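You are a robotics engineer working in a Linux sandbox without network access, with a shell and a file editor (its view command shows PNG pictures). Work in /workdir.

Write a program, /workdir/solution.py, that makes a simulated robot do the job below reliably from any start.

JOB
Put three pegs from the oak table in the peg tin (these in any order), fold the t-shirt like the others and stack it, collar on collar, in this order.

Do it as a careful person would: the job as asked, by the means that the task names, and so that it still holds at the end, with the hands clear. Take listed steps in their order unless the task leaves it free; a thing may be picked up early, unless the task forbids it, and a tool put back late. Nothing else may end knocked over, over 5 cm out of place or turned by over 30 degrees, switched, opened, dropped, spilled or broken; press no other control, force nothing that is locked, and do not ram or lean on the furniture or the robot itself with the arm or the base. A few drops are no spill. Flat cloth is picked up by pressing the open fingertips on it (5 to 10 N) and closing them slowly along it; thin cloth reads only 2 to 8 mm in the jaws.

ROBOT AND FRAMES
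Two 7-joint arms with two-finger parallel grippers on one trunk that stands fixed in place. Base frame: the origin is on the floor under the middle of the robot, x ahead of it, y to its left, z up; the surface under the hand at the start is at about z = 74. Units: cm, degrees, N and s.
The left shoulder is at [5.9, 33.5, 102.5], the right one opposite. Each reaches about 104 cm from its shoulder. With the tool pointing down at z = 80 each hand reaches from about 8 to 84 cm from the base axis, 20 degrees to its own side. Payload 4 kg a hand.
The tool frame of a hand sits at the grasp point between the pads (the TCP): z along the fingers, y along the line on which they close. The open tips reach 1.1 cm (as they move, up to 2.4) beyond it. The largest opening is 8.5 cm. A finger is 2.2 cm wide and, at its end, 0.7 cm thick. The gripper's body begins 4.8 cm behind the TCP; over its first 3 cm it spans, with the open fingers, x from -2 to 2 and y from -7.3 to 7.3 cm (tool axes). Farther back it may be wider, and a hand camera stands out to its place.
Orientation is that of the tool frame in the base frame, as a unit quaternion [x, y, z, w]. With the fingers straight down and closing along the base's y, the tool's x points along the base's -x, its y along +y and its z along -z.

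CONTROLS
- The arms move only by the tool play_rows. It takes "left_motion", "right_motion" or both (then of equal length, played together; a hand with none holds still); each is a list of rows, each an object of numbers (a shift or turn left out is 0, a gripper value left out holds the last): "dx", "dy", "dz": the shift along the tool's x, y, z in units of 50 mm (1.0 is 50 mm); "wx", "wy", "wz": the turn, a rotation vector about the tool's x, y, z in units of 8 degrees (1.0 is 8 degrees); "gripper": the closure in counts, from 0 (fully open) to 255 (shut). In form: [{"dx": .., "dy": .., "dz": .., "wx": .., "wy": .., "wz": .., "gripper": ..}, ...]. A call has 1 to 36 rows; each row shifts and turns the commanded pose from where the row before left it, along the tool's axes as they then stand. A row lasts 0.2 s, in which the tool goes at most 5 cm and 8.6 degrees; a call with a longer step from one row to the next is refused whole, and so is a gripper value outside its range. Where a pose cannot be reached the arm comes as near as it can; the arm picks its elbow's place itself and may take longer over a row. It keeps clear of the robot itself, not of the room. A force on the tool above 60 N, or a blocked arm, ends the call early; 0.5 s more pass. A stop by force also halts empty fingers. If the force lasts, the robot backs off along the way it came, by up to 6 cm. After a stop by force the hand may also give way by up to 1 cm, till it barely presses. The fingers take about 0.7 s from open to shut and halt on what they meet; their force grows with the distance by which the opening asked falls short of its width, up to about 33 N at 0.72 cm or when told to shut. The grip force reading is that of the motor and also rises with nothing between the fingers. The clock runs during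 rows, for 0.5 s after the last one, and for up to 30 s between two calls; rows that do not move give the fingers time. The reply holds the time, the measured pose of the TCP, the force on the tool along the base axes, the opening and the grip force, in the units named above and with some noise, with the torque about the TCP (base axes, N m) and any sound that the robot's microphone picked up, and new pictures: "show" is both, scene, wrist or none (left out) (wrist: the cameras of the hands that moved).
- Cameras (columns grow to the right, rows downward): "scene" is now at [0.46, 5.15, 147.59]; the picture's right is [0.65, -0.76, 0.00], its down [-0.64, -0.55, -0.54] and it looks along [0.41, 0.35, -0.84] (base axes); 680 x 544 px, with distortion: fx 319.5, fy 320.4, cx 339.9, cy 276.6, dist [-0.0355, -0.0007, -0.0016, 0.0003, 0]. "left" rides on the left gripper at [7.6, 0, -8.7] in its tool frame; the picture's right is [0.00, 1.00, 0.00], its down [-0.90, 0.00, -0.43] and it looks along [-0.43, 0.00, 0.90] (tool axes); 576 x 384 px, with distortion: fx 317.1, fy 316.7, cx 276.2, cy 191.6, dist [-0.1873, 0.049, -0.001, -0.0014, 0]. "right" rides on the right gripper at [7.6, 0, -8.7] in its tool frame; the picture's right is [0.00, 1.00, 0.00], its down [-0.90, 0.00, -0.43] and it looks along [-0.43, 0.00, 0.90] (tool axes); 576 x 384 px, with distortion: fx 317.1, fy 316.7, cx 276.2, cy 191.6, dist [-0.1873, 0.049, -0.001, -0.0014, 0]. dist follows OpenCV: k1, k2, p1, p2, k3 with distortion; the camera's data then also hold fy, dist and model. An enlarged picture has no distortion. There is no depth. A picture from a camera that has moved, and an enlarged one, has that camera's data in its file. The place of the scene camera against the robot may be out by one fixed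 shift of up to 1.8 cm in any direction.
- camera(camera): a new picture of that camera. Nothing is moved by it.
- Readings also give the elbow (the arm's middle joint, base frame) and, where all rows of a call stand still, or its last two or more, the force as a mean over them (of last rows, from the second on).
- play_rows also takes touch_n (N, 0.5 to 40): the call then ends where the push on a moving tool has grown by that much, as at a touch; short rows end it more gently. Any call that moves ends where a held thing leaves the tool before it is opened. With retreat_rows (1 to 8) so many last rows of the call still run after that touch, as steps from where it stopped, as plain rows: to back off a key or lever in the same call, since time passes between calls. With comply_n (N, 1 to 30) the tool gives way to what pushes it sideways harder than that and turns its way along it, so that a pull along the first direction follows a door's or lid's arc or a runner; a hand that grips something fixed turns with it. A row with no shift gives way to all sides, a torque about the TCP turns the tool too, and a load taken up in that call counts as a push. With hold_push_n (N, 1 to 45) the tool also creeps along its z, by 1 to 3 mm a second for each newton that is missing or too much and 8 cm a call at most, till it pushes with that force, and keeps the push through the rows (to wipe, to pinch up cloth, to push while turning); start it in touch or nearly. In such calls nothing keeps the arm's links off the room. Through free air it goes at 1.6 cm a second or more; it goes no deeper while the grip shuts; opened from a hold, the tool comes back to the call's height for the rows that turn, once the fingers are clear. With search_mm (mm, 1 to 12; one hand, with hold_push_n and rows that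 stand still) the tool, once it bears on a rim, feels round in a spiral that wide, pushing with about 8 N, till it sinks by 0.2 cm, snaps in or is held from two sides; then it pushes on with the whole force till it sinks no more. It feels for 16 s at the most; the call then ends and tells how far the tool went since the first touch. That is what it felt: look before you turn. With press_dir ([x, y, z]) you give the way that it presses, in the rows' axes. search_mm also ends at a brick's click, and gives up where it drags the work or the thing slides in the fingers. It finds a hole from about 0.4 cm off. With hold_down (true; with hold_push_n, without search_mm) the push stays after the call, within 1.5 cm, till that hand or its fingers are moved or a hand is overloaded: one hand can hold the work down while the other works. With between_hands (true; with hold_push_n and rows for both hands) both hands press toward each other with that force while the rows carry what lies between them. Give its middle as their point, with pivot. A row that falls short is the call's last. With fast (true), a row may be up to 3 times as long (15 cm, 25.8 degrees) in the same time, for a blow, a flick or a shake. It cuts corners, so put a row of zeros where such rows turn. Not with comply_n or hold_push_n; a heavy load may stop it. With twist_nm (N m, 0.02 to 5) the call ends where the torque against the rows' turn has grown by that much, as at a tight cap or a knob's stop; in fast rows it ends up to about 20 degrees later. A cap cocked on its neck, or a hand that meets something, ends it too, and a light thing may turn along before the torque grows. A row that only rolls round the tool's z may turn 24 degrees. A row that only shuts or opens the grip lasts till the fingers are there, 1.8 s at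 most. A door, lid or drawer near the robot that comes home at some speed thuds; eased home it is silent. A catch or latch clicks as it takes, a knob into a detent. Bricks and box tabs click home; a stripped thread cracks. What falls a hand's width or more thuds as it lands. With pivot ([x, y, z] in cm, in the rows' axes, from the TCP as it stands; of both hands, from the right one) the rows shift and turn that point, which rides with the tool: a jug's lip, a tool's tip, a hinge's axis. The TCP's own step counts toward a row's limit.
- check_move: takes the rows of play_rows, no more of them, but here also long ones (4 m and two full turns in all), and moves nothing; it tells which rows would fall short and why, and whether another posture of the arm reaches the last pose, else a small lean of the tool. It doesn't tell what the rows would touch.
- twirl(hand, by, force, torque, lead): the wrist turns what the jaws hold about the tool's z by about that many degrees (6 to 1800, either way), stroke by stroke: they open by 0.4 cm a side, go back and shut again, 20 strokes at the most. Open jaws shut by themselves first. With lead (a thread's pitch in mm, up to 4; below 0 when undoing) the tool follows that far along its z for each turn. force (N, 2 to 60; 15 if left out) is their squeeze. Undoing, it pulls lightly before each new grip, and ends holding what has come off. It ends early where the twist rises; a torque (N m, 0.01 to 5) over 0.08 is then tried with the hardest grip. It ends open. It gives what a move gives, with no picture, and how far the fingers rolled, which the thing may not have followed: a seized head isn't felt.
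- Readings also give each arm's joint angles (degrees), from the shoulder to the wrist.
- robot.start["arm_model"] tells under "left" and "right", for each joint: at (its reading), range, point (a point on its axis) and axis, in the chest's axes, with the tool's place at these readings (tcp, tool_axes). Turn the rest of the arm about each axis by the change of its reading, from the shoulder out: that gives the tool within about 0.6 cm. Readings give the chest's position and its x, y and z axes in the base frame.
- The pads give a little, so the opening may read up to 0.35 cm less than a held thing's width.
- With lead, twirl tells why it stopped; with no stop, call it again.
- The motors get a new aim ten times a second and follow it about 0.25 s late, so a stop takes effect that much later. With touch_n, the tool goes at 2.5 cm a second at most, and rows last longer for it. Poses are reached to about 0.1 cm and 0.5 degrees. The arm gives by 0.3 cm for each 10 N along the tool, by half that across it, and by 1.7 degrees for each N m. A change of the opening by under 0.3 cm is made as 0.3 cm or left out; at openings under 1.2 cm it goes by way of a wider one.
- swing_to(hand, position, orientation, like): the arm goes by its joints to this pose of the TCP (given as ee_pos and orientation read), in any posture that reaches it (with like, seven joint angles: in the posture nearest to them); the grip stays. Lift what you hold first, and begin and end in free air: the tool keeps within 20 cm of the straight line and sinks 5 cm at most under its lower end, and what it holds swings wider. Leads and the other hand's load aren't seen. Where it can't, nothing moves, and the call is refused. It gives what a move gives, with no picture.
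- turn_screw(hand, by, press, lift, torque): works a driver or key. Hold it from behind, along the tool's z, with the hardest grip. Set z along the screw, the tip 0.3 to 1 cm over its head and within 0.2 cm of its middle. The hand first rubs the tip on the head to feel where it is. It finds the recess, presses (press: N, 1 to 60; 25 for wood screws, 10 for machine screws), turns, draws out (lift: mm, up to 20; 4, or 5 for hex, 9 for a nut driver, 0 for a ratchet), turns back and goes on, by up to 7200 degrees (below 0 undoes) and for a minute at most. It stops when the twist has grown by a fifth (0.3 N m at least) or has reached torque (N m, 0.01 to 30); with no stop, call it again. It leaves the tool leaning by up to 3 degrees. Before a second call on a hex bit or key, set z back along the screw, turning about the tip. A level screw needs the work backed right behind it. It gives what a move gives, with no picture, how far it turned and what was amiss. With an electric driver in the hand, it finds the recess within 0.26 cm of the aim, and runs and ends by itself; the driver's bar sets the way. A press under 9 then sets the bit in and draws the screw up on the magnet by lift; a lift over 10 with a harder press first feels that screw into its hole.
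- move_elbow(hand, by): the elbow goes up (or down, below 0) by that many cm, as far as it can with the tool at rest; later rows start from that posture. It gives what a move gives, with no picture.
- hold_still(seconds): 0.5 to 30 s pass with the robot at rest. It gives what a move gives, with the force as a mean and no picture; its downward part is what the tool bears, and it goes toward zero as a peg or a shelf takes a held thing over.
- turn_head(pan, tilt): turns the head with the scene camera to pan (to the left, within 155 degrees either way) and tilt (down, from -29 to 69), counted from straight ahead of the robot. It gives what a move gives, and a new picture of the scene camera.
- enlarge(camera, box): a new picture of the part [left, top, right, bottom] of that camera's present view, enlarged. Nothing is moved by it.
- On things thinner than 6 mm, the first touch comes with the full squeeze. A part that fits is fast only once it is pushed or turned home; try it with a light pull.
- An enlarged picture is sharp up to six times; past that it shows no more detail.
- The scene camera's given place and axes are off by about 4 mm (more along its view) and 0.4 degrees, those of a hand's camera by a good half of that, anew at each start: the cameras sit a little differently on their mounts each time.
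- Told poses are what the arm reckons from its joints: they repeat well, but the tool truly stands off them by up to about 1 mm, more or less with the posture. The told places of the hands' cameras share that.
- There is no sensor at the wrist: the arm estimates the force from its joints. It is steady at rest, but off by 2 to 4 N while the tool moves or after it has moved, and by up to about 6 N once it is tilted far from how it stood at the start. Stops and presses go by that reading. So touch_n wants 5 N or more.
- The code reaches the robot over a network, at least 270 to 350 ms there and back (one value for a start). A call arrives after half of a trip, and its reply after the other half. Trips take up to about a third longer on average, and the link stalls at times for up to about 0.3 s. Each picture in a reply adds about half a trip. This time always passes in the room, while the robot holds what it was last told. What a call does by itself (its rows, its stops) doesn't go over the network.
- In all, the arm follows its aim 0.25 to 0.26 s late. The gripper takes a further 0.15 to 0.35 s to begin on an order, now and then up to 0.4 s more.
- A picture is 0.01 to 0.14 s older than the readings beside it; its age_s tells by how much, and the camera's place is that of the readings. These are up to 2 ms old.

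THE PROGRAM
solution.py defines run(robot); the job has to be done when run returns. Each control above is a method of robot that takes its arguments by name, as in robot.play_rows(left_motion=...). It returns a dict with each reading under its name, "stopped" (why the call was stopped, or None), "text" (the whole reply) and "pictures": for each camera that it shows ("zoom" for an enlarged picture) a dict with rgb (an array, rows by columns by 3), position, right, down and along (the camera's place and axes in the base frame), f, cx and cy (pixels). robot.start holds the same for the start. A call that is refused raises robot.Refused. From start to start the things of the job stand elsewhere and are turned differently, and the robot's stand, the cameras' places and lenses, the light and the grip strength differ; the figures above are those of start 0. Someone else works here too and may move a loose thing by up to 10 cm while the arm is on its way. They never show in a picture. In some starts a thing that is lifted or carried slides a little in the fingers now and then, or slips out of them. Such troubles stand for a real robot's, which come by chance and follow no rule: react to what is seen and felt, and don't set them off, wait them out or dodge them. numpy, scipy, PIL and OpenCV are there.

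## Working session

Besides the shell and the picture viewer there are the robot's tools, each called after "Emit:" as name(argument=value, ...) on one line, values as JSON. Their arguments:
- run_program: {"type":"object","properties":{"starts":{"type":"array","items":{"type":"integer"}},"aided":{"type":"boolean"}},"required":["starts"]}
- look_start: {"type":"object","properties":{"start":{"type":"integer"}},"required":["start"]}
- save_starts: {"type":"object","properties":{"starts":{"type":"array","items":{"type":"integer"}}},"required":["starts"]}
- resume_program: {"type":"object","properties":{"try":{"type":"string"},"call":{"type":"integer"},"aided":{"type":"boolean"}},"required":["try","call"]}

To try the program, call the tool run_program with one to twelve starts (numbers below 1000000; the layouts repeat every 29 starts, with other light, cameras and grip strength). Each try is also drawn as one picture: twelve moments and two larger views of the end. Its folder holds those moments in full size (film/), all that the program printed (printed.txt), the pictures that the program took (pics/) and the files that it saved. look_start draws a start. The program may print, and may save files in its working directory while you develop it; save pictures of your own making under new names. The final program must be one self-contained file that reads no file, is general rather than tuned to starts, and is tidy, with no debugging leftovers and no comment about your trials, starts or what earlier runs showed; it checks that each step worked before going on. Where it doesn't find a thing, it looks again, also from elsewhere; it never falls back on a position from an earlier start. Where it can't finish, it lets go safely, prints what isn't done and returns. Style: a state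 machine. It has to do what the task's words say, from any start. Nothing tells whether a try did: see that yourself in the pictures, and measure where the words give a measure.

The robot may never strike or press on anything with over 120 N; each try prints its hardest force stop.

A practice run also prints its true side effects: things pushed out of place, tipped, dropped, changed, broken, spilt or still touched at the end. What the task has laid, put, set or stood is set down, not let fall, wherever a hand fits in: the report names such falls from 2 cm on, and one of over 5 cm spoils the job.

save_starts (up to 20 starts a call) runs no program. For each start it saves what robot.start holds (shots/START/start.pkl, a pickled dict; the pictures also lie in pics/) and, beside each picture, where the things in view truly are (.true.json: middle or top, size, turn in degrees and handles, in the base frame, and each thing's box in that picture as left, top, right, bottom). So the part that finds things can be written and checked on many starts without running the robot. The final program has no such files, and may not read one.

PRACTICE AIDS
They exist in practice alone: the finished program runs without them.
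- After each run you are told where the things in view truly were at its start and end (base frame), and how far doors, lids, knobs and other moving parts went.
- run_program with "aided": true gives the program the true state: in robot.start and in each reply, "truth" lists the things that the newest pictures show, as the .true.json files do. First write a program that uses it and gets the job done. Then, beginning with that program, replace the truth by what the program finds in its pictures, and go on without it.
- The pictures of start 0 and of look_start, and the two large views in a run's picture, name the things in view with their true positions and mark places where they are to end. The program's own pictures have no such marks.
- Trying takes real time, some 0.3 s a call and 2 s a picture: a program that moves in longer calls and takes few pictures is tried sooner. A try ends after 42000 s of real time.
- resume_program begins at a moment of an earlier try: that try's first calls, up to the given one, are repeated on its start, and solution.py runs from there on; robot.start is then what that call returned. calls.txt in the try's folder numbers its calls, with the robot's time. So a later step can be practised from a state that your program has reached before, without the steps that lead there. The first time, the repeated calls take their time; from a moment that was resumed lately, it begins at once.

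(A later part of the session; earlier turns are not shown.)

View /workdir/start0/pics/000_scene.png

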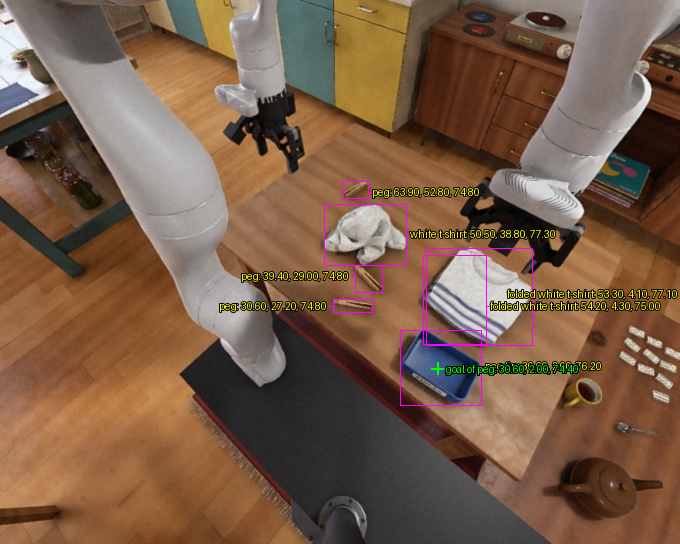

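```bash
cd /workdir; ls runs/006_start20 runs/006_start20/film runs/006_start20/pics | head -100; cat runs/006_start20/log.txt | cut -c1-260 | head -120; cat shots/0/pics/000_scene.true.json | head -c 4000
```

```text
runs/006_start20:
calls.txt
film
film.png
log.txt
pics
printed.txt
solution.py
st003.pkl
st004.pkl
st007.pkl
st010.pkl
st012.pkl
st015.pkl
st018.pkl
st020.pkl
st023.pkl
st027.pkl
st033.pkl
st034.pkl
st035.pkl
st036.pkl
st038.pkl
st040.pkl
st041.pkl
st042.pkl
st043.pkl
st044.pkl
st045.pkl
st046.pkl
st047.pkl
st048.pkl
st049.pkl
st050.pkl
st051.pkl
st053.pkl
st054.pkl
st055.pkl
st059.pkl

runs/006_start20/film:
00_0s.png
01_18s.png
02_39s.png
03_51s.png
04_69s.png
05_91s.png
06_109s.png
07_126s.png
08_132s.png
09_136s.png
10_140s.png
11_164s.png

runs/006_start20/pics:
000_left.json
000_left.png
000_right.json
000_right.png
000_scene.json
000_scene.png
005_scene.json
005_scene.png
006_right.json
006_right.png
010_right.json
010_right.png
014_right.json
014_right.png
018_left.json
018_left.png
022_left.json
022_left.png
026_left.json
026_left.png
029_right.json
029_right.png
033_right.json
033_right.png
038_right.json
038_right.png
046_scene.json
046_scene.png
047_right.json
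047_right.png
048_right.json
048_right.png
049_right.json
049_right.png
049_scene.json
049_scene.png
051_scene.json
051_scene.png
053_scene.json
053_scene.png
054_left.json
054_left.png
055_left.json
055_left.png
057_left.json
#1 swing_to t=8.2 real=14 l:[15.25, 68.32, 111.97] F[1.3, -0.6, -1.2] o8.51 r:[51.45, -17.48, 101.24] F[0.4, -0.2, 0.1] o8.51 
#2 swing_to t=16.4 real=28 l:[15.3, 68.3, 111.97] F[0.7, -0.6, -1.4] o8.51 r:[15.29, -68.27, 112.04] F[3.0, -0.2, -1.2] o8.51 
#3 turn_head t=17.9 real=33 l:[15.3, 68.3, 111.96] F[0.6, -0.6, -1.4] o8.51 r:[15.32, -68.27, 112.03] F[3.1, -0.2, -1.1] o8.51 
#4 play_rows t=24.4 real=46 l:[15.3, 68.27, 111.98] F[0.0, 0.5, -0.9] o8.51 r:[28.1, -1.72, 86.41] F[1.6, -0.5, 1.2] o4.93 
#5 play_rows t=26.5 real=49 l:[15.3, 68.28, 111.98] F[-0.1, 0.5, -0.7] o8.51 r:[28.06, -1.73, 76.55] F[2.0, -1.3, 1.1] o4.93 
#6 play_rows t=28.2 real=52 l:[15.3, 68.27, 111.98] F[0.0, 0.5, -0.8] o8.51 r:[28.07, -1.71, 76.64] F[2.2, -1.2, 0.9] o1.6 
#7 play_rows t=33.0 real=64 l:[15.33, 68.27, 112.0] F[0.4, 0.0, -0.8] o8.51 r:[30.01, -32.53, 85.15] F[1.8, 0.2, -1.0] o1.6 
#8 play_rows t=34.5 real=69 l:[15.32, 68.27, 112.0] F[0.3, -0.8, -0.2] o8.51 r:[30.25, -32.58, 79.59] F[1.9, -0.4, -0.3] o1.6 
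#9 play_rows t=36.8 real=77 l:[15.32, 68.27, 112.0] F[0.1, 0.1, -0.2] o8.51 r:[30.18, -32.57, 77.09] F[1.3, -0.7, 2.4] o1.6 stopped in row 6 (right hand): the force on the tool changed by as much as was asked; the commanded pose now lies on the row's line, as 
     ["stopped in row 6 (right hand): the force on the tool changed by as much as was asked; the commanded pose now lies on the row's line, as far along as the tool got"]
#10 play_rows t=38.5 real=83 l:[15.32, 68.27, 112.0] F[0.2, 0.0, -0.3] o8.51 r:[30.18, -32.57, 77.09] F[1.4, -0.4, 1.6] o3.17 
#11 play_rows t=45.1 real=99 l:[15.33, 68.25, 112.01] F[0.7, -0.8, -1.9] o8.51 r:[15.18, -68.23, 112.03] F[2.2, 0.2, 0.4] o3.17 
#12 play_rows t=49.4 real=108 l:[43.71, 35.7, 86.55] F[-0.5, -1.0, 0.9] o4.93 r:[15.26, -68.22, 112.02] F[1.9, -1.7, 0.4] o3.17 
#13 play_rows t=51.4 real=111 l:[43.67, 35.64, 76.6] F[-1.0, -1.4, 0.7] o4.93 r:[15.26, -68.22, 112.03] F[1.6, -1.9, 0.7] o3.17 
#14 play_rows t=53.0 real=115 l:[43.64, 35.76, 76.63] F[0.1, -1.6, -0.2] o1.6 r:[15.26, -68.22, 112.03] F[1.7, -1.9, 0.7] o3.17 
#15 play_rows t=58.8 real=136 l:[34.41, -33.52, 85.12] F[-0.6, -1.2, -1.0] o1.6 r:[15.24, -68.22, 112.03] F[0.4, -2.4, -0.8] o3.17 
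#16 play_rows t=60.3 real=141 l:[34.72, -33.97, 80.31] F[-2.2, 1.8, 10.0] o1.6 r:[15.23, -68.2, 112.04] F[0.8, -2.7, -0.6] o3.17 
#17 play_rows t=61.8 real=145 l:[34.87, -33.97, 80.3] F[0.4, -1.4, 1.0] o1.6 r:[15.25, -68.22, 112.03] F[0.7, -2.4, -0.3] o3.17 stopped in row 3 (left hand): the force on the tool changed by as much as was asked; the commanded pose now lies on the row's line, 
     ["stopped in row 3 (left hand): the force on the tool changed by as much as was asked; the commanded pose now lies on the row's line, as far along as the tool got"]
#18 play_rows t=64.0 real=152 l:[34.73, -33.9, 80.31] F[-0.1, -0.3, -0.3] o3.2 r:[15.26, -68.22, 112.02] F[0.8, -2.5, -0.2] o3.17 
#19 play_rows t=65.7 real=157 l:[34.72, -33.74, 83.08] F[0.2, -2.6, -1.8] o3.2 r:[15.26, -68.22, 112.02] F[0.8, -2.5, -0.3] o3.17 
     ['left hand out of reach, approached as far as the arm can: row 1 (row 1: joint 4 at its end (1 is at the shoulder); short by 1.0 cm and 0.0 degrees)']
#20 play_rows t=68.2 real=163 l:[34.69, -33.69, 83.09] F[0.1, -1.9, -0.7] o3.2 r:[28.06, -44.14, 106.01] F[1.1, -1.4, 0.1] o4.96 
     ['right hand out of reach, approached as far as the arm can: row 7 (row 7: the arm would meet the other arm; short by 2.9 cm and 4.0 degrees)']
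#21 play_rows t=69.5 real=167 l:[34.69, -33.7, 83.09] F[0.2, -1.9, -0.8] o3.2 r:[28.05, -44.19, 106.02] F[1.1, -1.5, 0.1] o4.96 
     ['right hand out of reach, approached as far as the arm can: row 1 (row 1: the arm would meet the other arm; short by 2.9 cm and 6.0 degrees)']
#22 play_rows t=71.2 real=172 l:[34.68, -33.71, 83.09] F[0.2, -1.9, -0.7] o3.2 r:[28.05, -44.19, 106.02] F[1.2, -1.3, 0.2] o0.0 
#23 play_rows t=72.3 real=177 l:[34.68, -33.71, 83.09] F[0.3, -2.0, -0.7] o3.2 r:[28.46, -43.56, 105.84] F[0.9, -2.3, 0.0] o0.0 
     ['right hand out of reach, approached as far as the arm can: row 1 (row 1: the arm would meet the other arm; short by 2.4 cm and 6.0 degrees)']
#24 play_rows t=73.5 real=180 l:[34.68, -33.71, 83.09] F[0.3, -2.0, -0.7] o3.2 r:[28.45, -43.38, 105.44] F[1.9, -1.9, 1.8] o0.0 
     ['right hand out of reach, approached as far as the arm can: row 1 (row 1: the arm would meet the other arm; short by 1.7 cm and 6.0 degrees)']
#25 play_rows t=74.6 real=183 l:[34.68, -33.71, 83.09] F[0.3, -2.0, -0.7] o3.2 r:[28.45, -43.39, 105.46] F[1.8, -1.9, 1.8] o0.0 
     ['right hand out of reach, approached as far as the arm can: row 1 (row 1: the arm would meet the other arm; short by 0.4 cm and 2.0 degrees)']
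#26 play_rows t=75.7 real=186 l:[34.68, -33.71, 83.09] F[0.1, -2.0, -0.7] o3.2 r:[28.51, -43.41, 105.2] F[1.5, -1.8, 1.0] o0.0 
     ['right hand out of reach, approached as far as the arm can: row 1 (row 1: the arm would meet the other arm; short by 0.3 cm and 1.0 degrees)']
#27 play_rows t=77.4 real=190 l:[34.73, -33.68, 83.15] F[-0.4, -2.4, -0.9] o3.2 r:[28.51, -43.45, 105.14] F[0.8, -3.8, -1.3] o3.17 
#28 play_rows t=78.7 real=195 l:[34.72, -33.67, 83.13] F[-0.3, -2.3, -0.8] o3.2 r:[28.54, -43.45, 105.1] F[-0.3, -5.2, -2.9] o3.12 
     ['right hand out of reach, approached as far as the arm can: row 1 (row 1: the arm would meet the other arm; short by 1.0 cm and 7.0 degrees)', 'the left wrist leant on something, up to 5 N']
EXP 1
#29 play_rows t=83.1 real=207 l:[48.4, 4.46, 92.34] F[0.1, -2.3, 0.3] o8.51 r:[38.35, -24.68, 101.34] F[1.1, -1.1, -0.8] o8.51 
     ['right hand out of reach, approached as far as the arm can: row 10 (row 10: joint 4 at its end (1 is at the shoulder); short by 1.1 cm and 4.0 degrees)', 'the left wrist leant on something, up to 7 N']
#30 play_rows t=84.8 real=221 l:[52.39, 16.04, 83.45] F[-1.4, -1.3, 0.2] o8.51 r:[38.36, -24.67, 101.34] F[1.6, -1.3, -0.7] o8.51 
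#31 play_rows t=90.6 real=420 l:[52.35, 15.98, 83.51] F[-0.8, -2.1, 0.1] o0.67 r:[38.35, -24.68, 101.34] F[1.5, -1.5, -0.8] o8.51 
#32 play_rows t=93.9 real=548 l:[55.14, 16.03, 131.97] F[-2.8, -2.0, -1.6] o0.64 r:[38.36, -24.67, 101.34] F[1.2, -1.5, -1.2] o8.51 
   SHIRT [[59.7, 14.9, 120.3], [61.5, 10.4, 105.0], [51.8, 14.9, 93.5], [64.5, 20.0, 113.6]] neck [58.7, 19.9, 104.2] open 0.11 top 135.4 [('centre', [56.8, 15.3, 115.6])]
#33 turn_head t=95.5 real=604 l:[55.12, 15.98, 131.97] F[-2.8, -2.7, -1.0] o0.64 r:[38.35, -24.68, 101.34] F[1.1, -1.5, -1.1] o8.51 
   SHIRT [[59.6, 14.9, 120.3], [60.6, 10.5, 104.9], [51.8, 15.1, 93.4], [65.0, 18.7, 113.4]] neck [57.7, 20.5, 104.2] open 0.11 top 135.4 [('centre', [56.6, 15.3, 115.6])]
#34 play_rows t=97.8 real=680 l:[55.14, 15.98, 131.96] F[-3.4, -2.7, -0.5] o0.64 r:[38.63, -23.71, 101.47] F[1.3, -1.1, -0.8] o8.51 
     ['right hand out of reach, approached as far as the arm can: row 1 (row 1: joint 4 at its end (1 is at the shoulder); short by 3.1 cm and 4.0 degrees)']
   SHIRT [[59.6, 14.9, 120.3], [60.7, 10.4, 104.9], [51.7, 15.1, 93.4], [64.6, 19.1, 113.3]] neck [57.6, 20.4, 104.1] open 0.11 top 135.4 [('centre', [56.6, 15.3, 115.6])]
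#35 play_rows t=99.0 real=728 l:[55.14, 15.98, 131.97] F[-2.3, -2.1, -0.1] o0.64 r:[38.97, -22.88, 101.41] F[2.0, -1.7, -1.7] o8.51 
     ['right hand out of reach, approached as far as the arm can: row 1 (row 1: joint 4 at its end (1 is at the shoulder); short by 2.9 cm and 2.0 degrees)']
#36 play_rows t=101.5 real=823 l:[55.14, 15.98, 131.97] F[-2.4, -2.1, -0.1] o0.64 r:[38.97, -22.89, 101.4] F[1.9, -1.7, -1.7] o0.0 
   SHIRT [[59.6, 14.9, 120.3], [60.7, 10.4, 104.9], [51.7, 15.1, 93.4], [64.7, 19.0, 113.4]] neck [57.6, 20.4, 104.1] open 0.11 top 135.4 [('centre', [56.6, 15.3, 115.6])]
#37 play_rows t=104.4 real=929 l:[55.13, 16.08, 131.88] F[-3.1, -2.8, 1.7] o6.56 r:[38.97, -22.89, 101.4] F[1.9, -1.6, -1.7] o0.0 
#38 play_rows t=109.3 real=964 l:[41.99, 49.78, 99.84] F[-2.3, -2.7, 0.3] o8.51 r:[38.97, -22.9, 101.41] F[2.3, -0.5, -1.7] o0.0 
   SHIRT [[62.1, 8.6, 75.7], [64.2, 11.0, 74.2], [49.8, 14.6, 74.1], [72.8, 20.1, 74.1]] neck [61.5, 17.8, 74.1] open 0.2 top 83.0 [('centre', [57.8, 15.0, 76.5])]
#39 play_rows t=113.7 real=978 l:[41.99, 49.8, 99.85] F[-2.9, -2.9, -0.3] o8.51 r:[54.82, 16.07, 155.04] F[2.3, -1.3, -2.7] o0.0 
   SHIRT [[62.1, 8.6, 75.7], [64.2, 11.0, 74.2], [49.8, 14.6, 74.1], [72.8, 20.1, 74.1]] neck [61.5, 17.8, 74.1] open 0.2 top 83.0 [('centre', [57.8, 15.0, 76.5])]
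#40 turn_head t=115.1 real=983 l:[41.98, 49.8, 99.86] F[-3.0, -2.8, -0.3] o8.51 r:[54.85, 16.07, 155.04] F[2.1, -1.3, -2.4] o0.0 
   SHIRT [[62.1, 8.6, 75.7], [64.2, 11.0, 74.2], [49.8, 14.6, 74.1], [72.8, 20.1, 74.1]] neck [61.5, 17.8, 74.1] open 0.2 top 83.0 [('centre', [57.8, 15.0, 76.5])]
#41 play_rows t=117.2 real=990 l:[44.77, 45.38, 96.49] F[-3.6, -1.5, 0.8] o8.51 r:[54.85, 16.06, 155.03] F[2.5, -1.5, -3.1] o0.0 
     ['left hand out of reach, approached as far as the arm can: row 2 (row 2: joint 4 at its end (1 is at the shoulder); short by 2.0 cm and 1.0 degrees)']
   SHIRT [[62.1, 8.6, 75.7], [64.2, 11.0, 74.2], [49.8, 14.6, 74.1], [72.8, 20.1, 74.1]] neck [61.5, 17.8, 74.1] open 0.2 top 83.0 [('centre', [57.8, 15.0, 76.5])]
#42 play_rows t=123.6 real=1011 l:[46.73, 43.72, 95.11] F[-4.4, -1.3, 1.7] o8.51 r:[54.85, 16.07, 155.03] F[2.3, -0.8, -3.4] o0.0 
     ['left hand out of reach, approached as far as the arm can: row 1 (row 1: joint 2, 4, 6 at its end (1 is at the shoulder); short by 1.1 cm and 0.0 degrees)']
#43 play_rows t=126.1 real=1022 l:[46.72, 43.72, 95.14] F[-4.5, -1.1, 0.9] o0.0 r:[54.85, 16.07, 155.04] F[2.3, -0.6, -3.3] o0.0 
   SHIRT [[62.1, 8.6, 75.7], [64.2, 11.0, 74.2], [49.8, 14.6, 74.1], [72.8, 20.1, 74.1]] neck [61.5, 17.8, 74.1] open 0.2 top 83.0 [('centre', [57.8, 15.0, 76.5])]
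#44 play_rows t=129.3 real=1033 l:[58.19, 39.04, 130.0] F[-3.0, -1.6, -1.1] o0.0 r:[58.03, -7.01, 129.95] F[2.6, -0.3, -2.5] o0.0 
   SHIRT [[62.1, 8.6, 75.7], [64.2, 11.0, 74.2], [49.8, 14.6, 74.1], [72.8, 20.1, 74.1]] neck [61.5, 17.8, 74.1] open 0.2 top 83.0 [('centre', [57.8, 15.0, 76.5])]
#45 play_rows t=130.8 real=1039 l:[58.0, 40.98, 129.99] F[-1.7, -2.8, 0.6] o0.0 r:[58.06, -8.96, 129.93] F[2.0, 0.3, -2.6] o0.0 
   SHIRT [[62.1, 8.6, 75.7], [64.2, 11.0, 74.2], [49.8, 14.6, 74.1], [72.8, 20.1, 74.1]] neck [61.5, 17.8, 74.1] open 0.2 top 83.0 [('centre', [57.8, 15.0, 76.5])]
#46 play_rows t=132.5 real=1047 l:[58.01, 42.99, 129.94] F[-0.9, -2.7, -0.2] o0.0 r:[57.99, -10.94, 130.07] F[1.5, -0.1, -1.1] o0.0 
   SHIRT [[62.1, 8.6, 75.7], [64.2, 11.0, 74.2], [49.8, 14.6, 74.1], [72.8, 20.1, 74.1]] neck [61.5, 17.8, 74.1] open 0.2 top 83.0 [('centre', [57.8, 15.0, 76.5])]
#47 play_rows t=134.2 real=1053 l:[57.96, 45.06, 129.97] F[-1.4, -2.1, 0.6] o0.0 r:[58.01, -13.06, 130.01] F[1.9, 0.3, -2.2] o0.0 
   SHIRT [[62.1, 8.6, 75.7], [64.2, 11.0, 74.2], [49.8, 14.6, 74.1], [72.8, 20.1, 74.1]] neck [61.5, 17.8, 74.1] open 0.2 top 83.0 [('centre', [57.8, 15.0, 76.5])]
#48 play_rows t=135.7 real=1059 l:[57.99, 46.92, 130.04] F[-1.1, -2.6, 0.7] o0.0 r:[58.01, -14.97, 129.98] F[2.4, -0.9, -1.6] o0.0 
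   SHIRT [[62.1, 8.6, 75.7], [64.2, 11.0, 74.2], [49.8, 14.6, 74.1], [72.8, 20.1, 74.1]] neck [61.5, 17.8, 74.1] open 0.2 top 83.0 [('centre', [57.8, 15.0, 76.5])]
#49 play_rows t=137.3 real=1065 l:[58.03, 49.06, 129.95] F[-1.8, -4.2, -0.1] o0.0 r:[57.94, -17.03, 130.03] F[2.7, -0.1, -1.6] o0.0 
   SHIRT [[62.1, 8.6, 75.7], [64.2, 11.0, 74.2], [49.8, 14.6, 74.1], [72.8, 20.1, 74.1]] neck [61.5, 17.8, 74.1] open 0.2 top 83.0 [('centre', [57.8, 15.0, 76.5])]
#50 play_rows t=138.8 real=1070 l:[58.05, 50.98, 129.97] F[-2.0, -1.8, 0.7] o0.0 r:[57.98, -19.05, 130.0] F[2.0, 0.1, -1.4] o0.0 
   SHIRT [[62.1, 8.6, 75.7], [64.2, 11.0, 74.2], [49.8, 14.6, 74.1], [72.8, 20.1, 74.1]] neck [61.5, 17.8, 74.1] open 0.2 top 83.0 [('centre', [57.8, 15.0, 76.5])]
#51 play_rows t=140.5 real=1078 l:[57.99, 52.97, 130.03] F[-3.1, -3.4, -0.5] o0.0 r:[57.98, -20.93, 130.0] F[1.9, 0.8, -0.7] o0.0 
   SHIRT [[62.1, 8.6, 75.7], [64.2, 11.0, 74.2], [49.8, 14.6, 74.1], [72.8, 20.1, 74.1]] neck [61.5, 17.8, 74.1] open 0.2 top 83.0 [('centre', [57.8, 15.0, 76.5])]
#52 play_rows t=147.3 real=1100 l:[29.98, 51.72, 77.19] F[-0.2, -0.6, -0.5] o0.0 r:[29.81, -19.53, 77.34] F[2.1, -0.4, -0.5] o0.0 
#53 turn_head t=149.0 real=1106 l:[29.98, 51.73, 77.19] F[-0.2, -0.6, -0.5] o0.0 r:[29.82, -19.52, 77.34] F[2.1, -0.4, -0.4] o0.0 
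   SHIRT [[62.1, 8.6, 75.7], [64.2, 11.0, 74.2], [49.8, 14.6, 74.1], [72.8, 20.1, 74.1]] neck [61.5, 17.8, 74.1] open 0.2 top 83.0 [('centre', [57.8, 15.0, 76.5])]
#54 play_rows t=151.6 real=1115 l:[29.96, 51.72, 77.19] F[-0.9, -0.4, -1.0] o4.48 r:[29.82, -19.52, 77.34] F[2.2, -0.4, -0.4] o4.48 
#55 play_rows t=157.8 real=1137 l:[15.25, 68.27, 112.07] F[-0.2, -1.6, 0.0] o4.48 r:[15.22, -68.36, 111.94] F[0.8, -0.8, 0.7] o4.48 
   SHIRT [[62.1, 8.6, 75.7], [64.2, 11.0, 74.2], [49.8, 14.6, 74.1], [72.8, 20.1, 74.1]] neck [61.5, 17.8, 74.1] open 0.2 top 83.0 [('centre', [57.8, 15.0, 76.5])]
#56 hold_still t=159.9 real=1143 l:[15.27, 68.28, 112.03] F[-0.5, -1.0, -0.3] o4.48 r:[15.22, -68.28, 111.97] F[1.2, -0.8, 0.7] o4.48 
#57 hold_still t=161.8 real=1149 l:[15.27, 68.28, 112.04] F[-0.4, -1.0, -0.3] o4.48 r:[15.22, -68.28, 111.97] F[1.0, -0.9, 0.6] o4.48 
#58 hold_still t=163.8 real=1155 l:[15.27, 68.28, 112.04] F[-0.5, -1.0, -0.4] o4.48 r:[15.22, -68.28, 111.97] F[1.2, -0.9, 0.7] o4.48 
{"time_s": 0.0, "things": [{"name": "peg", "centre": [63.9, 52.8, 74.8], "size": [9.7, 1.6, 1.6], "yaw": -8.0, "tilt": 0, "foot_top_z": [74.0, 75.6], "box": [343, 181, 368, 198]}, {"name": "dolly tin", "top": [30.6, 2.0, 74.4], "size": [14.4, 9.4], "yaw": -85.0}, {"name": "peg", "centre": [39.4, 29.0, 74.8], "size": [9.7, 1.6, 1.6], "yaw": 79.0, "tilt": 0, "foot_top_z": [74.0, 75.6], "box": [355, 265, 382, 292]}, {"name": "peg", "centre": [30.6, 27.2, 74.8], "size": [9.7, 1.6, 1.6], "yaw": 119.0, "tilt": 0, "foot_top_z": [74.0, 75.6], "box": [333, 299, 372, 312]}, {"name": "white t-shirt", "centre": [50.5, 38.8, 77.3], "corners": [[42.4, 32.7, 74.2], [55.0, 27.5, 74.1], [62.3, 41.8, 75.1], [42.3, 46.5, 74.3]], "top_z": 85.3, "own_corners": [[47.5, 39.7, 77.3], [50.2, 35.4, 74.1], [53.0, 44.8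, 74.1], [55.0, 27.5, 74.1]], "lies_open": 0.18, "neck": [55.6, 36.7, 74.1], "box": [324, 204, 406, 265]}, {"name": "peg tin", "centre": [30.6, 2.0, 76.2], "size": [15.0, 10.0, 4.5], "yaw": -85.0, "tilt": 0, "foot_top_z": [74.0, 78.5], "box": [400, 330, 481, 405]}, {"name": "folded white t-shirt", "centre": [53.3, 4.1, 77.1], "size": [21.5, 24.4, 2.1], "yaw": -91.0, "tilt": 0, "foot_top_z": [76.1, 78.1], "box": [426, 248, 532, 345]}, {"name": "folded white t-shirt", "centre": [54.2, 4.3, 75.0], "size": [21.5, 24.4, 2.1], "yaw": -94.0, "tilt": 0, "foot_top_z": [73.8, 76.2], "box": [423, 255, 486, 344]}]}
```

```bash
cd /workdir; for d in runs/006_*; do echo $d; ls $d/pics | grep scene.png | tr '\n' ' '; echo; grep -E "SHIRT|EXP" $d/log.txt | cut -c1-170 | uniq | tail -14; done; cat dev/mont.py; sed -n 133,260p runs/006_start20/solution.py
```

```text
runs/006_start13
000_scene.png 005_scene.png 048_scene.png 051_scene.png 053_scene.png 055_scene.png 058_scene.png 059_scene.png 060_scene.png 061_scene.png 062_scene.png 063_scene.png 064_scene.png 065_scene.png 066_scene.png 068_scene.png 070_scene.png 
EXP 3
   SHIRT [[58.7, 14.1, 117.6], [56.9, 15.1, 101.3], [63.0, 11.0, 105.8], [57.1, 13.5, 152.1]] neck [53.7, 8.2, 130.6] open 0.13 top 155.3 [('centre', [58.7, 14.4, 126.3])
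   SHIRT [[58.8, 14.0, 117.5], [56.6, 15.3, 101.2], [62.9, 11.4, 105.7], [57.1, 13.6, 152.2]] neck [54.6, 7.8, 130.5] open 0.13 top 155.3 [('centre', [58.6, 14.7, 126.3])
   SHIRT [[58.6, 13.9, 117.5], [56.4, 15.2, 101.2], [62.6, 11.3, 105.7], [57.1, 13.6, 152.2]] neck [54.4, 7.8, 130.6] open 0.13 top 155.3 [('centre', [58.5, 14.6, 126.3])
   SHIRT [[58.6, 13.9, 117.5], [56.3, 15.2, 101.2], [62.6, 11.4, 105.7], [57.1, 13.6, 152.2]] neck [54.4, 7.8, 130.6] open 0.13 top 155.3 [('centre', [58.5, 14.6, 126.3])
   SHIRT [[56.5, 12.0, 74.7], [55.3, 11.9, 74.1], [66.0, 16.9, 74.1], [53.0, 14.2, 79.9]] neck [56.2, 7.6, 75.3] open 0.18 top 82.0 [('centre', [58.7, 14.9, 76.4])]
runs/006_start14
000_scene.png 005_scene.png 048_scene.png 051_scene.png 052_scene.png 053_scene.png 054_scene.png 056_scene.png 058_scene.png 
EXP 4
   SHIRT [[57.0, 12.1, 119.6], [56.9, 13.8, 103.3], [61.1, 9.6, 107.5], [56.6, 12.8, 152.7]] neck [51.3, 11.1, 131.7] open 0.12 top 156.4 [('centre', [58.4, 14.2, 128.2])
   SHIRT [[57.0, 12.1, 119.6], [56.8, 13.7, 103.4], [61.2, 10.9, 107.4], [56.6, 12.8, 152.7]] neck [51.3, 10.3, 131.8] open 0.12 top 156.4 [('centre', [58.2, 14.5, 128.2]
   SHIRT [[57.1, 12.1, 119.6], [56.9, 13.7, 103.4], [61.4, 10.5, 107.5], [56.6, 12.8, 152.8]] neck [51.3, 10.3, 131.8] open 0.12 top 156.4 [('centre', [58.2, 14.4, 128.2]
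   SHIRT [[58.8, 8.9, 119.8], [63.1, 9.4, 103.9], [64.0, 9.2, 107.6], [56.6, 12.8, 152.7]] neck [52.3, 8.7, 131.9] open 0.09 top 156.4 [('centre', [60.2, 12.7, 128.2])]
   SHIRT [[54.7, 23.3, 117.9], [57.7, 34.0, 124.7], [60.0, 34.4, 127.8], [59.1, -11.6, 127.8]] neck [60.2, 12.3, 121.5] open 0.24 top 135.2 [('centre', [59.9, 16.5, 127.3
   SHIRT [[56.8, 21.1, 116.7], [57.4, 35.7, 125.1], [60.0, 36.3, 127.8], [59.2, -13.3, 127.6]] neck [59.3, 12.1, 123.9] open 0.23 top 134.5 [('centre', [59.9, 16.5, 128.2
   SHIRT [[55.5, 20.3, 117.6], [57.4, 37.2, 125.1], [60.0, 37.8, 127.9], [59.1, -14.9, 127.7]] neck [59.4, 12.2, 125.3] open 0.24 top 134.4 [('centre', [59.9, 16.6, 128.9
   SHIRT [[36.2, 21.6, 74.1], [26.3, 38.1, 74.5], [29.2, 36.5, 74.5], [28.8, -14.1, 75.2]] neck [32.5, 12.3, 74.4] open 0.3 top 82.5 [('centre', [33.1, 16.3, 75.9])]
   SHIRT [[36.3, 22.9, 74.1], [26.3, 38.7, 74.2], [29.3, 36.6, 74.5], [30.7, -12.2, 74.3]] neck [32.2, 14.7, 74.4] open 0.35 top 78.0 [('centre', [32.3, 18.4, 75.2])]
runs/006_start17
000_scene.png 005_scene.png 048_scene.png 051_scene.png 053_scene.png 064_scene.png 066_scene.png 068_scene.png 
EXP 5
   SHIRT [[56.3, 14.8, 119.3], [55.1, 16.8, 103.1], [60.2, 11.9, 107.2], [56.0, 14.7, 152.3]] neck [52.5, 11.5, 131.2] open 0.12 top 156.4 [('centre', [57.4, 16.1, 127.9]
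   SHIRT [[56.7, 15.1, 119.4], [55.5, 16.6, 103.2], [60.9, 12.6, 107.2], [56.0, 14.7, 152.4]] neck [53.2, 10.9, 131.3] open 0.12 top 156.4 [('centre', [57.5, 16.4, 128.0]
   SHIRT [[56.2, 14.3, 74.5], [61.6, 25.3, 74.1], [65.0, 23.1, 74.1], [29.4, -9.3, 74.7]] neck [49.1, 2.5, 74.6] open 0.37 top 78.0 [('centre', [51.0, 10.8, 75.4])]
   SHIRT [[58.1, 14.1, 107.2], [54.1, 19.2, 124.0], [58.7, 14.7, 154.8], [53.1, 4.9, 106.3]] neck [60.8, 13.4, 128.3] open 0.1 top 157.0 [('centre', [56.7, 11.6, 129.4])]
   SHIRT [[60.9, 15.4, 107.4], [55.2, 19.5, 123.9], [58.7, 14.8, 154.8], [56.1, 6.6, 105.8]] neck [61.9, 13.8, 128.4] open 0.09 top 157.0 [('centre', [58.0, 12.1, 129.3])
   SHIRT [[63.8, 17.5, 74.9], [42.8, 18.0, 74.2], [32.7, 43.6, 75.4], [63.8, 8.3, 74.9]] neck [50.2, 25.3, 74.3] open 0.32 top 78.4 [('centre', [47.2, 24.7, 75.6])]
runs/006_start19
000_scene.png 005_scene.png 049_scene.png 053_scene.png 054_scene.png 055_scene.png 056_scene.png 057_scene.png 058_scene.png 059_scene.png 060_scene.png 061_scene.png 063_scene.png 065_scene.png 
   SHIRT [[61.0, 16.2, 120.3], [57.2, 18.7, 104.0], [65.4, 7.8, 109.0], [57.0, 14.6, 151.9]] neck [53.4, 10.0, 132.9] open 0.13 top 156.3 [('centre', [59.1, 15.4, 128.8])
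   SHIRT [[60.5, 16.4, 120.2], [56.2, 19.5, 104.0], [65.1, 9.0, 108.7], [57.0, 14.6, 151.8]] neck [53.4, 10.0, 132.8] open 0.13 top 156.2 [('centre', [58.8, 15.8, 128.7])
   SHIRT [[60.7, 16.4, 120.2], [55.9, 19.7, 104.0], [65.0, 8.7, 108.8], [57.0, 14.6, 151.8]] neck [53.4, 10.1, 132.8] open 0.13 top 156.2 [('centre', [58.7, 15.7, 128.7])
   SHIRT [[60.7, 16.3, 120.2], [56.0, 19.7, 104.0], [65.0, 8.8, 108.8], [56.9, 14.6, 151.8]] neck [53.4, 10.0, 132.8] open 0.13 top 156.2 [('centre', [58.7, 15.7, 128.8])
   SHIRT [[63.5, -8.1, 89.6], [61.9, 0.9, 74.2], [64.1, -17.3, 78.6], [59.3, -4.9, 122.0]] neck [55.0, -7.4, 102.0] open 0.14 top 126.1 [('centre', [62.2, -6.6, 98.1])]
   SHIRT [[63.7, -7.3, 89.4], [61.5, -0.8, 74.2], [63.5, -16.1, 77.8], [59.4, -7.0, 122.0]] neck [54.6, -8.6, 102.0] open 0.13 top 126.0 [('centre', [61.9, -7.3, 98.0])]
   SHIRT [[63.7, -9.7, 89.5], [61.4, -1.5, 74.2], [64.5, -18.4, 78.0], [59.5, -9.0, 122.0]] neck [54.8, -11.2, 102.1] open 0.14 top 126.1 [('centre', [62.1, -9.4, 98.1])]
   SHIRT [[63.9, -12.0, 89.4], [61.3, -4.0, 74.2], [64.5, -21.2, 78.1], [59.4, -11.0, 122.0]] neck [54.9, -13.6, 102.0] open 0.13 top 126.0 [('centre', [62.1, -11.7, 98.0
   SHIRT [[63.9, -13.9, 89.5], [61.2, -6.2, 74.2], [64.4, -23.0, 78.1], [59.3, -13.0, 122.0]] neck [54.8, -15.6, 102.0] open 0.13 top 126.0 [('centre', [62.0, -13.7, 98.1
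   SHIRT [[63.9, -15.7, 89.6], [61.3, -7.8, 74.2], [64.7, -24.8, 78.2], [59.3, -15.0, 122.1]] neck [54.8, -17.3, 102.1] open 0.14 top 126.1 [('centre', [62.1, -15.5, 98.2
   SHIRT [[64.1, -17.8, 89.6], [61.3, -10.7, 74.2], [64.7, -26.8, 78.2], [59.4, -17.0, 122.0]] neck [54.9, -19.4, 102.1] open 0.13 top 126.0 [('centre', [62.1, -17.7, 98.
   SHIRT [[64.0, -19.3, 89.5], [61.4, -12.0, 74.2], [64.4, -27.1, 77.9], [59.4, -19.0, 122.0]] neck [54.8, -21.2, 102.0] open 0.13 top 126.0 [('centre', [62.1, -19.4, 98.
   SHIRT [[68.7, -19.1, 75.7], [60.6, -11.9, 74.2], [69.2, -26.5, 74.1], [32.3, -17.0, 77.5]] neck [56.2, -17.6, 74.2] open 0.34 top 80.4 [('centre', [59.3, -17.6, 75.8])
   SHIRT [[68.7, -19.1, 75.7], [60.6, -11.9, 74.2], [69.2, -26.5, 74.1], [31.0, -16.7, 74.1]] neck [56.2, -17.6, 74.2] open 0.35 top 80.4 [('centre', [59.2, -17.5, 75.7])
runs/006_start20
000_scene.png 005_scene.png 046_scene.png 049_scene.png 051_scene.png 053_scene.png 057_scene.png 058_scene.png 059_scene.png 060_scene.png 061_scene.png 062_scene.png 063_scene.png 064_scene.png 065_scene.png 067_scene.png 069_scene.png 
EXP 1
   SHIRT [[59.7, 14.9, 120.3], [61.5, 10.4, 105.0], [51.8, 14.9, 93.5], [64.5, 20.0, 113.6]] neck [58.7, 19.9, 104.2] open 0.11 top 135.4 [('centre', [56.8, 15.3, 115.6])
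   SHIRT [[59.6, 14.9, 120.3], [60.6, 10.5, 104.9], [51.8, 15.1, 93.4], [65.0, 18.7, 113.4]] neck [57.7, 20.5, 104.2] open 0.11 top 135.4 [('centre', [56.6, 15.3, 115.6])
   SHIRT [[59.6, 14.9, 120.3], [60.7, 10.4, 104.9], [51.7, 15.1, 93.4], [64.6, 19.1, 113.3]] neck [57.6, 20.4, 104.1] open 0.11 top 135.4 [('centre', [56.6, 15.3, 115.6])
   SHIRT [[59.6, 14.9, 120.3], [60.7, 10.4, 104.9], [51.7, 15.1, 93.4], [64.7, 19.0, 113.4]] neck [57.6, 20.4, 104.1] open 0.11 top 135.4 [('centre', [56.6, 15.3, 115.6])
   SHIRT [[62.1, 8.6, 75.7], [64.2, 11.0, 74.2], [49.8, 14.6, 74.1], [72.8, 20.1, 74.1]] neck [61.5, 17.8, 74.1] open 0.2 top 83.0 [('centre', [57.8, 15.0, 76.5])]
runs/006_start7
000_scene.png 005_scene.png 046_scene.png 049_scene.png 051_scene.png 053_scene.png 057_scene.png 058_scene.png 061_scene.png 062_scene.png 063_scene.png 064_scene.png 065_scene.png 066_scene.png 067_scene.png 069_scene.png 071_scene.png 
EXP 6
   SHIRT [[59.0, 9.8, 117.9], [64.6, 7.5, 101.9], [51.8, 10.2, 93.8], [63.3, 6.9, 112.9]] neck [58.0, 14.5, 105.0] open 0.11 top 134.9 [('centre', [57.2, 9.1, 115.0])]
   SHIRT [[59.0, 9.9, 117.8], [64.4, 7.6, 101.8], [51.7, 10.6, 93.8], [63.3, 7.0, 112.9]] neck [58.0, 14.6, 105.0] open 0.11 top 134.9 [('centre', [57.1, 9.2, 114.9])]
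   SHIRT [[59.0, 9.8, 117.8], [64.4, 7.5, 101.8], [51.7, 10.5, 93.8], [63.3, 6.9, 112.9]] neck [57.9, 14.6, 105.0] open 0.11 top 134.9 [('centre', [57.1, 9.1, 115.0])]
   SHIRT [[59.0, 9.8, 117.8], [64.4, 7.5, 101.8], [51.7, 10.5, 93.8], [63.3, 6.9, 112.9]] neck [57.9, 14.6, 105.0] open 0.11 top 134.9 [('centre', [57.1, 9.1, 114.9])]
   SHIRT [[61.9, 7.9, 74.8], [65.3, 6.9, 74.2], [51.0, 10.4, 74.1], [72.5, 9.4, 74.3]] neck [60.7, 13.6, 74.2] open 0.19 top 83.9 [('centre', [58.2, 8.9, 76.7])]
import sys,glob,cv2,numpy as np,os
out=sys.argv[1];cols=int(sys.argv[2]);w=int(sys.argv[3]);fs=sys.argv[4:]
ims=[]
for f in fs:
    im=cv2.imread(f);im=cv2.resize(im,(w,int(im.shape[0]*w/im.shape[1])),interpolation=cv2.INTER_AREA if w<im.shape[1] else cv2.INTER_CUBIC)
    cv2.putText(im,os.path.basename(f)[:-4],(4,14),0,.5,(0,255,255),1);ims.append(im)
rows=[]
for i in range(0,len(ims),cols):
    r=ims[i:i+cols];H=max(x.shape[0] for x in r)
    r=np.hstack([np.pad(x,((0,H-x.shape[0]),(0,0),(0,0))) for x in r]);rows.append(np.pad(r,((0,0),(0,cols*w-r.shape[1]),(0,0))))
cv2.imwrite(out,np.vstack(rows))
OTHER={'left':'right','right':'left'}
def corner(g,i): return np.array(g.shirt()['own_corners'][i-1])
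def ready(g,h,c,z=100):
    p=V(42,c[1]+SG[h]*34,z); return p,outw(h,p,65,az=azim(h,c))
def pinch(g,h,p,yaw,w=4.,show='wrist'):
    R=down(yawfor(h,p,yaw)); p=V(p[0],p[1],74)
    g.move(**{h:[(p+[0,0,14],R),(p+[0,0,3.2],R)]},grip=counts(w))
    g.move(**{h:(p+[0,0,1.5],R)},step=.5,touch_n=6,show=show)
    g.grip(h,list(np.linspace(counts(w),255,7)[1:])+[255,255],hold_push_n=7,show=show)
def hoist(g,h,c,z):
    p=V(c[0],c[1],z); p0,R0=g.pose(h); way=[]
    if p0[2]<85: way.append((V(*p0[:2],100),R0))
    g.move(**{h:way+[(p,outw(h,p,80 if z>140 else 55))]}); g.say()
    g.call('turn_head',pan=float(np.degrees(np.arctan2(c[1],c[0]))),tilt=36); g.say()
def airgrab(g,h,i,up=2.):
    P=corner(g,i)+[0,0,up]; R=outw(h,P,72)
    g.move(**{h:(P-R[:,2]*16,R)},grip=0,show='wrist'); g.say()
    P=corner(g,i)+[0,0,up]
    g.move(**{h:(P+R[:,2]*.5,R)},step=4,show='wrist')
    g.grip(h,255,show='both'); g.say()
def letgo(g,h,c):
    g.grip(h,60); p,R=g.pose(h)
    g.move(**{h:[(p-R[:,2]*16,R),(V(35,c[1]+SG[h]*38,p[2]-10),R),ready(g,h,c)]},grip=0,show='scene'); g.say()
def stretch(g,c,d0,z=130):
    def at(d): return {h:(V(58,c[1]+SG[h]*d/2,z),down(180,60,0)) for h in HANDS}
    g.move(**at(d0),show='scene'); g.say(); d=d0
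    f0=g.r['left_contact_force'][1]-g.r['right_contact_force'][1]
    for k in range(7):
        d+=4; g.move(**at(d),step=1,show='scene'); g.say()
        if f0-(g.r['left_contact_force'][1]-g.r['right_contact_force'][1])>9: break
    return d-3
def lay(g,c,d,L,x1=30,drag=8):
    W={h:[(V(x1+L+drag,c[1]+SG[h]*d/2,77+L),down(180,65,0)),(V(x1+L*.5+drag,c[1]+SG[h]*d/2,77+L*.5),down(180,35,0)),(V(x1+drag,c[1]+SG[h]*d/2,79),down(180,0,0)),(V(x1,c[1]+SG[h]*d/2,77.2),down(180,0,0))] for h in HANDS}
    g.move(**W); g.call('turn_head',pan=10,tilt=55); g.say()
def leave(g,hs=HANDS):
    g.grip(hs,counts(4),show='wrist')
    g.move(**{h:[(g.pose(h)[0]+[0,0,15],None),parkpose(h)] for h in hs},show='scene'); g.say()
    for k in range(3): g.call('hold_still',seconds=1)
    g.call('enlarge',camera='scene',box=[130,110,490,398])
def lowest(g): return 1+int(np.argmin([p[2] for p in g.shirt()['own_corners']]))
def run(robot):
    g=Rig(robot); c0=np.array(g.shirt()['centre']); key={52.4:1,53.8:2,52.2:3,54.9:4,57.8:5,54.7:6}[c0[0]]
    for h in HANDS: g.swing(h,*parkpose(h))
    g.call('turn_head',pan=0,tilt=55)
    aided_pegs(g); c=V(55,c0[1],0); log('EXP',key)
    p4=corner(g,4); u=unit((p4-c0)*[1,1,0]); yaw=np.degrees(np.arctan2(u[1],u[0]))
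    if key in(1,6):
        g.move(left=(V(*c0[:2],95),outw('left',c0)),right=ready(g,'right',c),grip=0)
        g.move(left=(V(*c0[:2],83.5),None)); g.grip('left',255)
        hoist(g,'left',c,132)
        airgrab(g,'right',3 if key==1 else 2); letgo(g,'left',c); hoist(g,'right',c,155)
        airgrab(g,'left',4 if key==1 else 1,up=1)
        d=stretch(g,c,46 if key==1 else 26); lay(g,c,d,48); leave(g)
        return
    g.move(left=ready(g,'left',c),right=(V(*p4[:2],95),outw('right',p4)),grip=0)
    pinch(g,'right',p4-u*1.5,yaw); hoist(g,'right',c,155)
    if key==2:
        i=lowest(g); D=np.linalg.norm(corner(g,i)-corner(g,4)); airgrab(g,'left',i)
        d=stretch(g,c,D-12,125); lay(g,c,d,40); leave(g)
    if key==3:
        i=lowest(g); airgrab(g,'left',i); letgo(g,'right',c); hoist(g,'left',c,155)
        airgrab(g,'right',3-i if i<3 else 1,up=1); d=stretch(g,c,26); lay(g,c,d,48); leave(g)
    if key==4:
        airgrab(g,'left',3); d=stretch(g,c,46); lay(g,c,d,48); leave(g)
    if key==5:
        D=np.linalg.norm(corner(g,lowest(g))-corner(g,4))
        a=V(75,c[1]+20,76+D); b=V(30,c[1]-22,77.2)
        g.move(right=[(a,outw('right',a,85)),((a+b)/2,outw('right',(a+b)/2,45)),(b,outw('right',b))],left=parkpose('left')); g.call('turn_head',pan=10,tilt=55)
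        leave(g,['right'])
        i=1+int(np.argmax([np.linalg.norm(corner(g,j)-corner(g,4)) for j in(1,2,3,4)])); p=corner(g,i); u=unit((p-g.shirt()['centre'])*[1,1,0])
        pinch(g,'left',p-u*2,np.degrees(np.arctan2(u[1],u[0]))); hoist(g,'left',c,155)
        a=V(70,c[1]-15,76+D); b=V(30,c[1]+28,77.2)
        g.move(left=[(a,outw('left',a,85)),((a+b)/2,outw('left',(a+b)/2,45)),(b,outw('left',b))]); g.call('turn_head',pan=10,tilt=55)
        leave(g,['left'])
```

```bash
cd /workdir; python dev/mont.py tmp/a.png 3 600 runs/006_start17/pics/053_scene.png runs/006_start17/pics/068_scene.png runs/006_start14/pics/054_scene.png runs/006_start14/pics/058_scene.png runs/006_start19/pics/065_scene.png runs/006_start17/pics/051_scene.png; ls runs/006_start17/pics runs/006_start14/pics | grep zoom
```

```text
062_zoom.json
062_zoom.png
057_zoom.json
057_zoom.png
072_zoom.json
072_zoom.png
```

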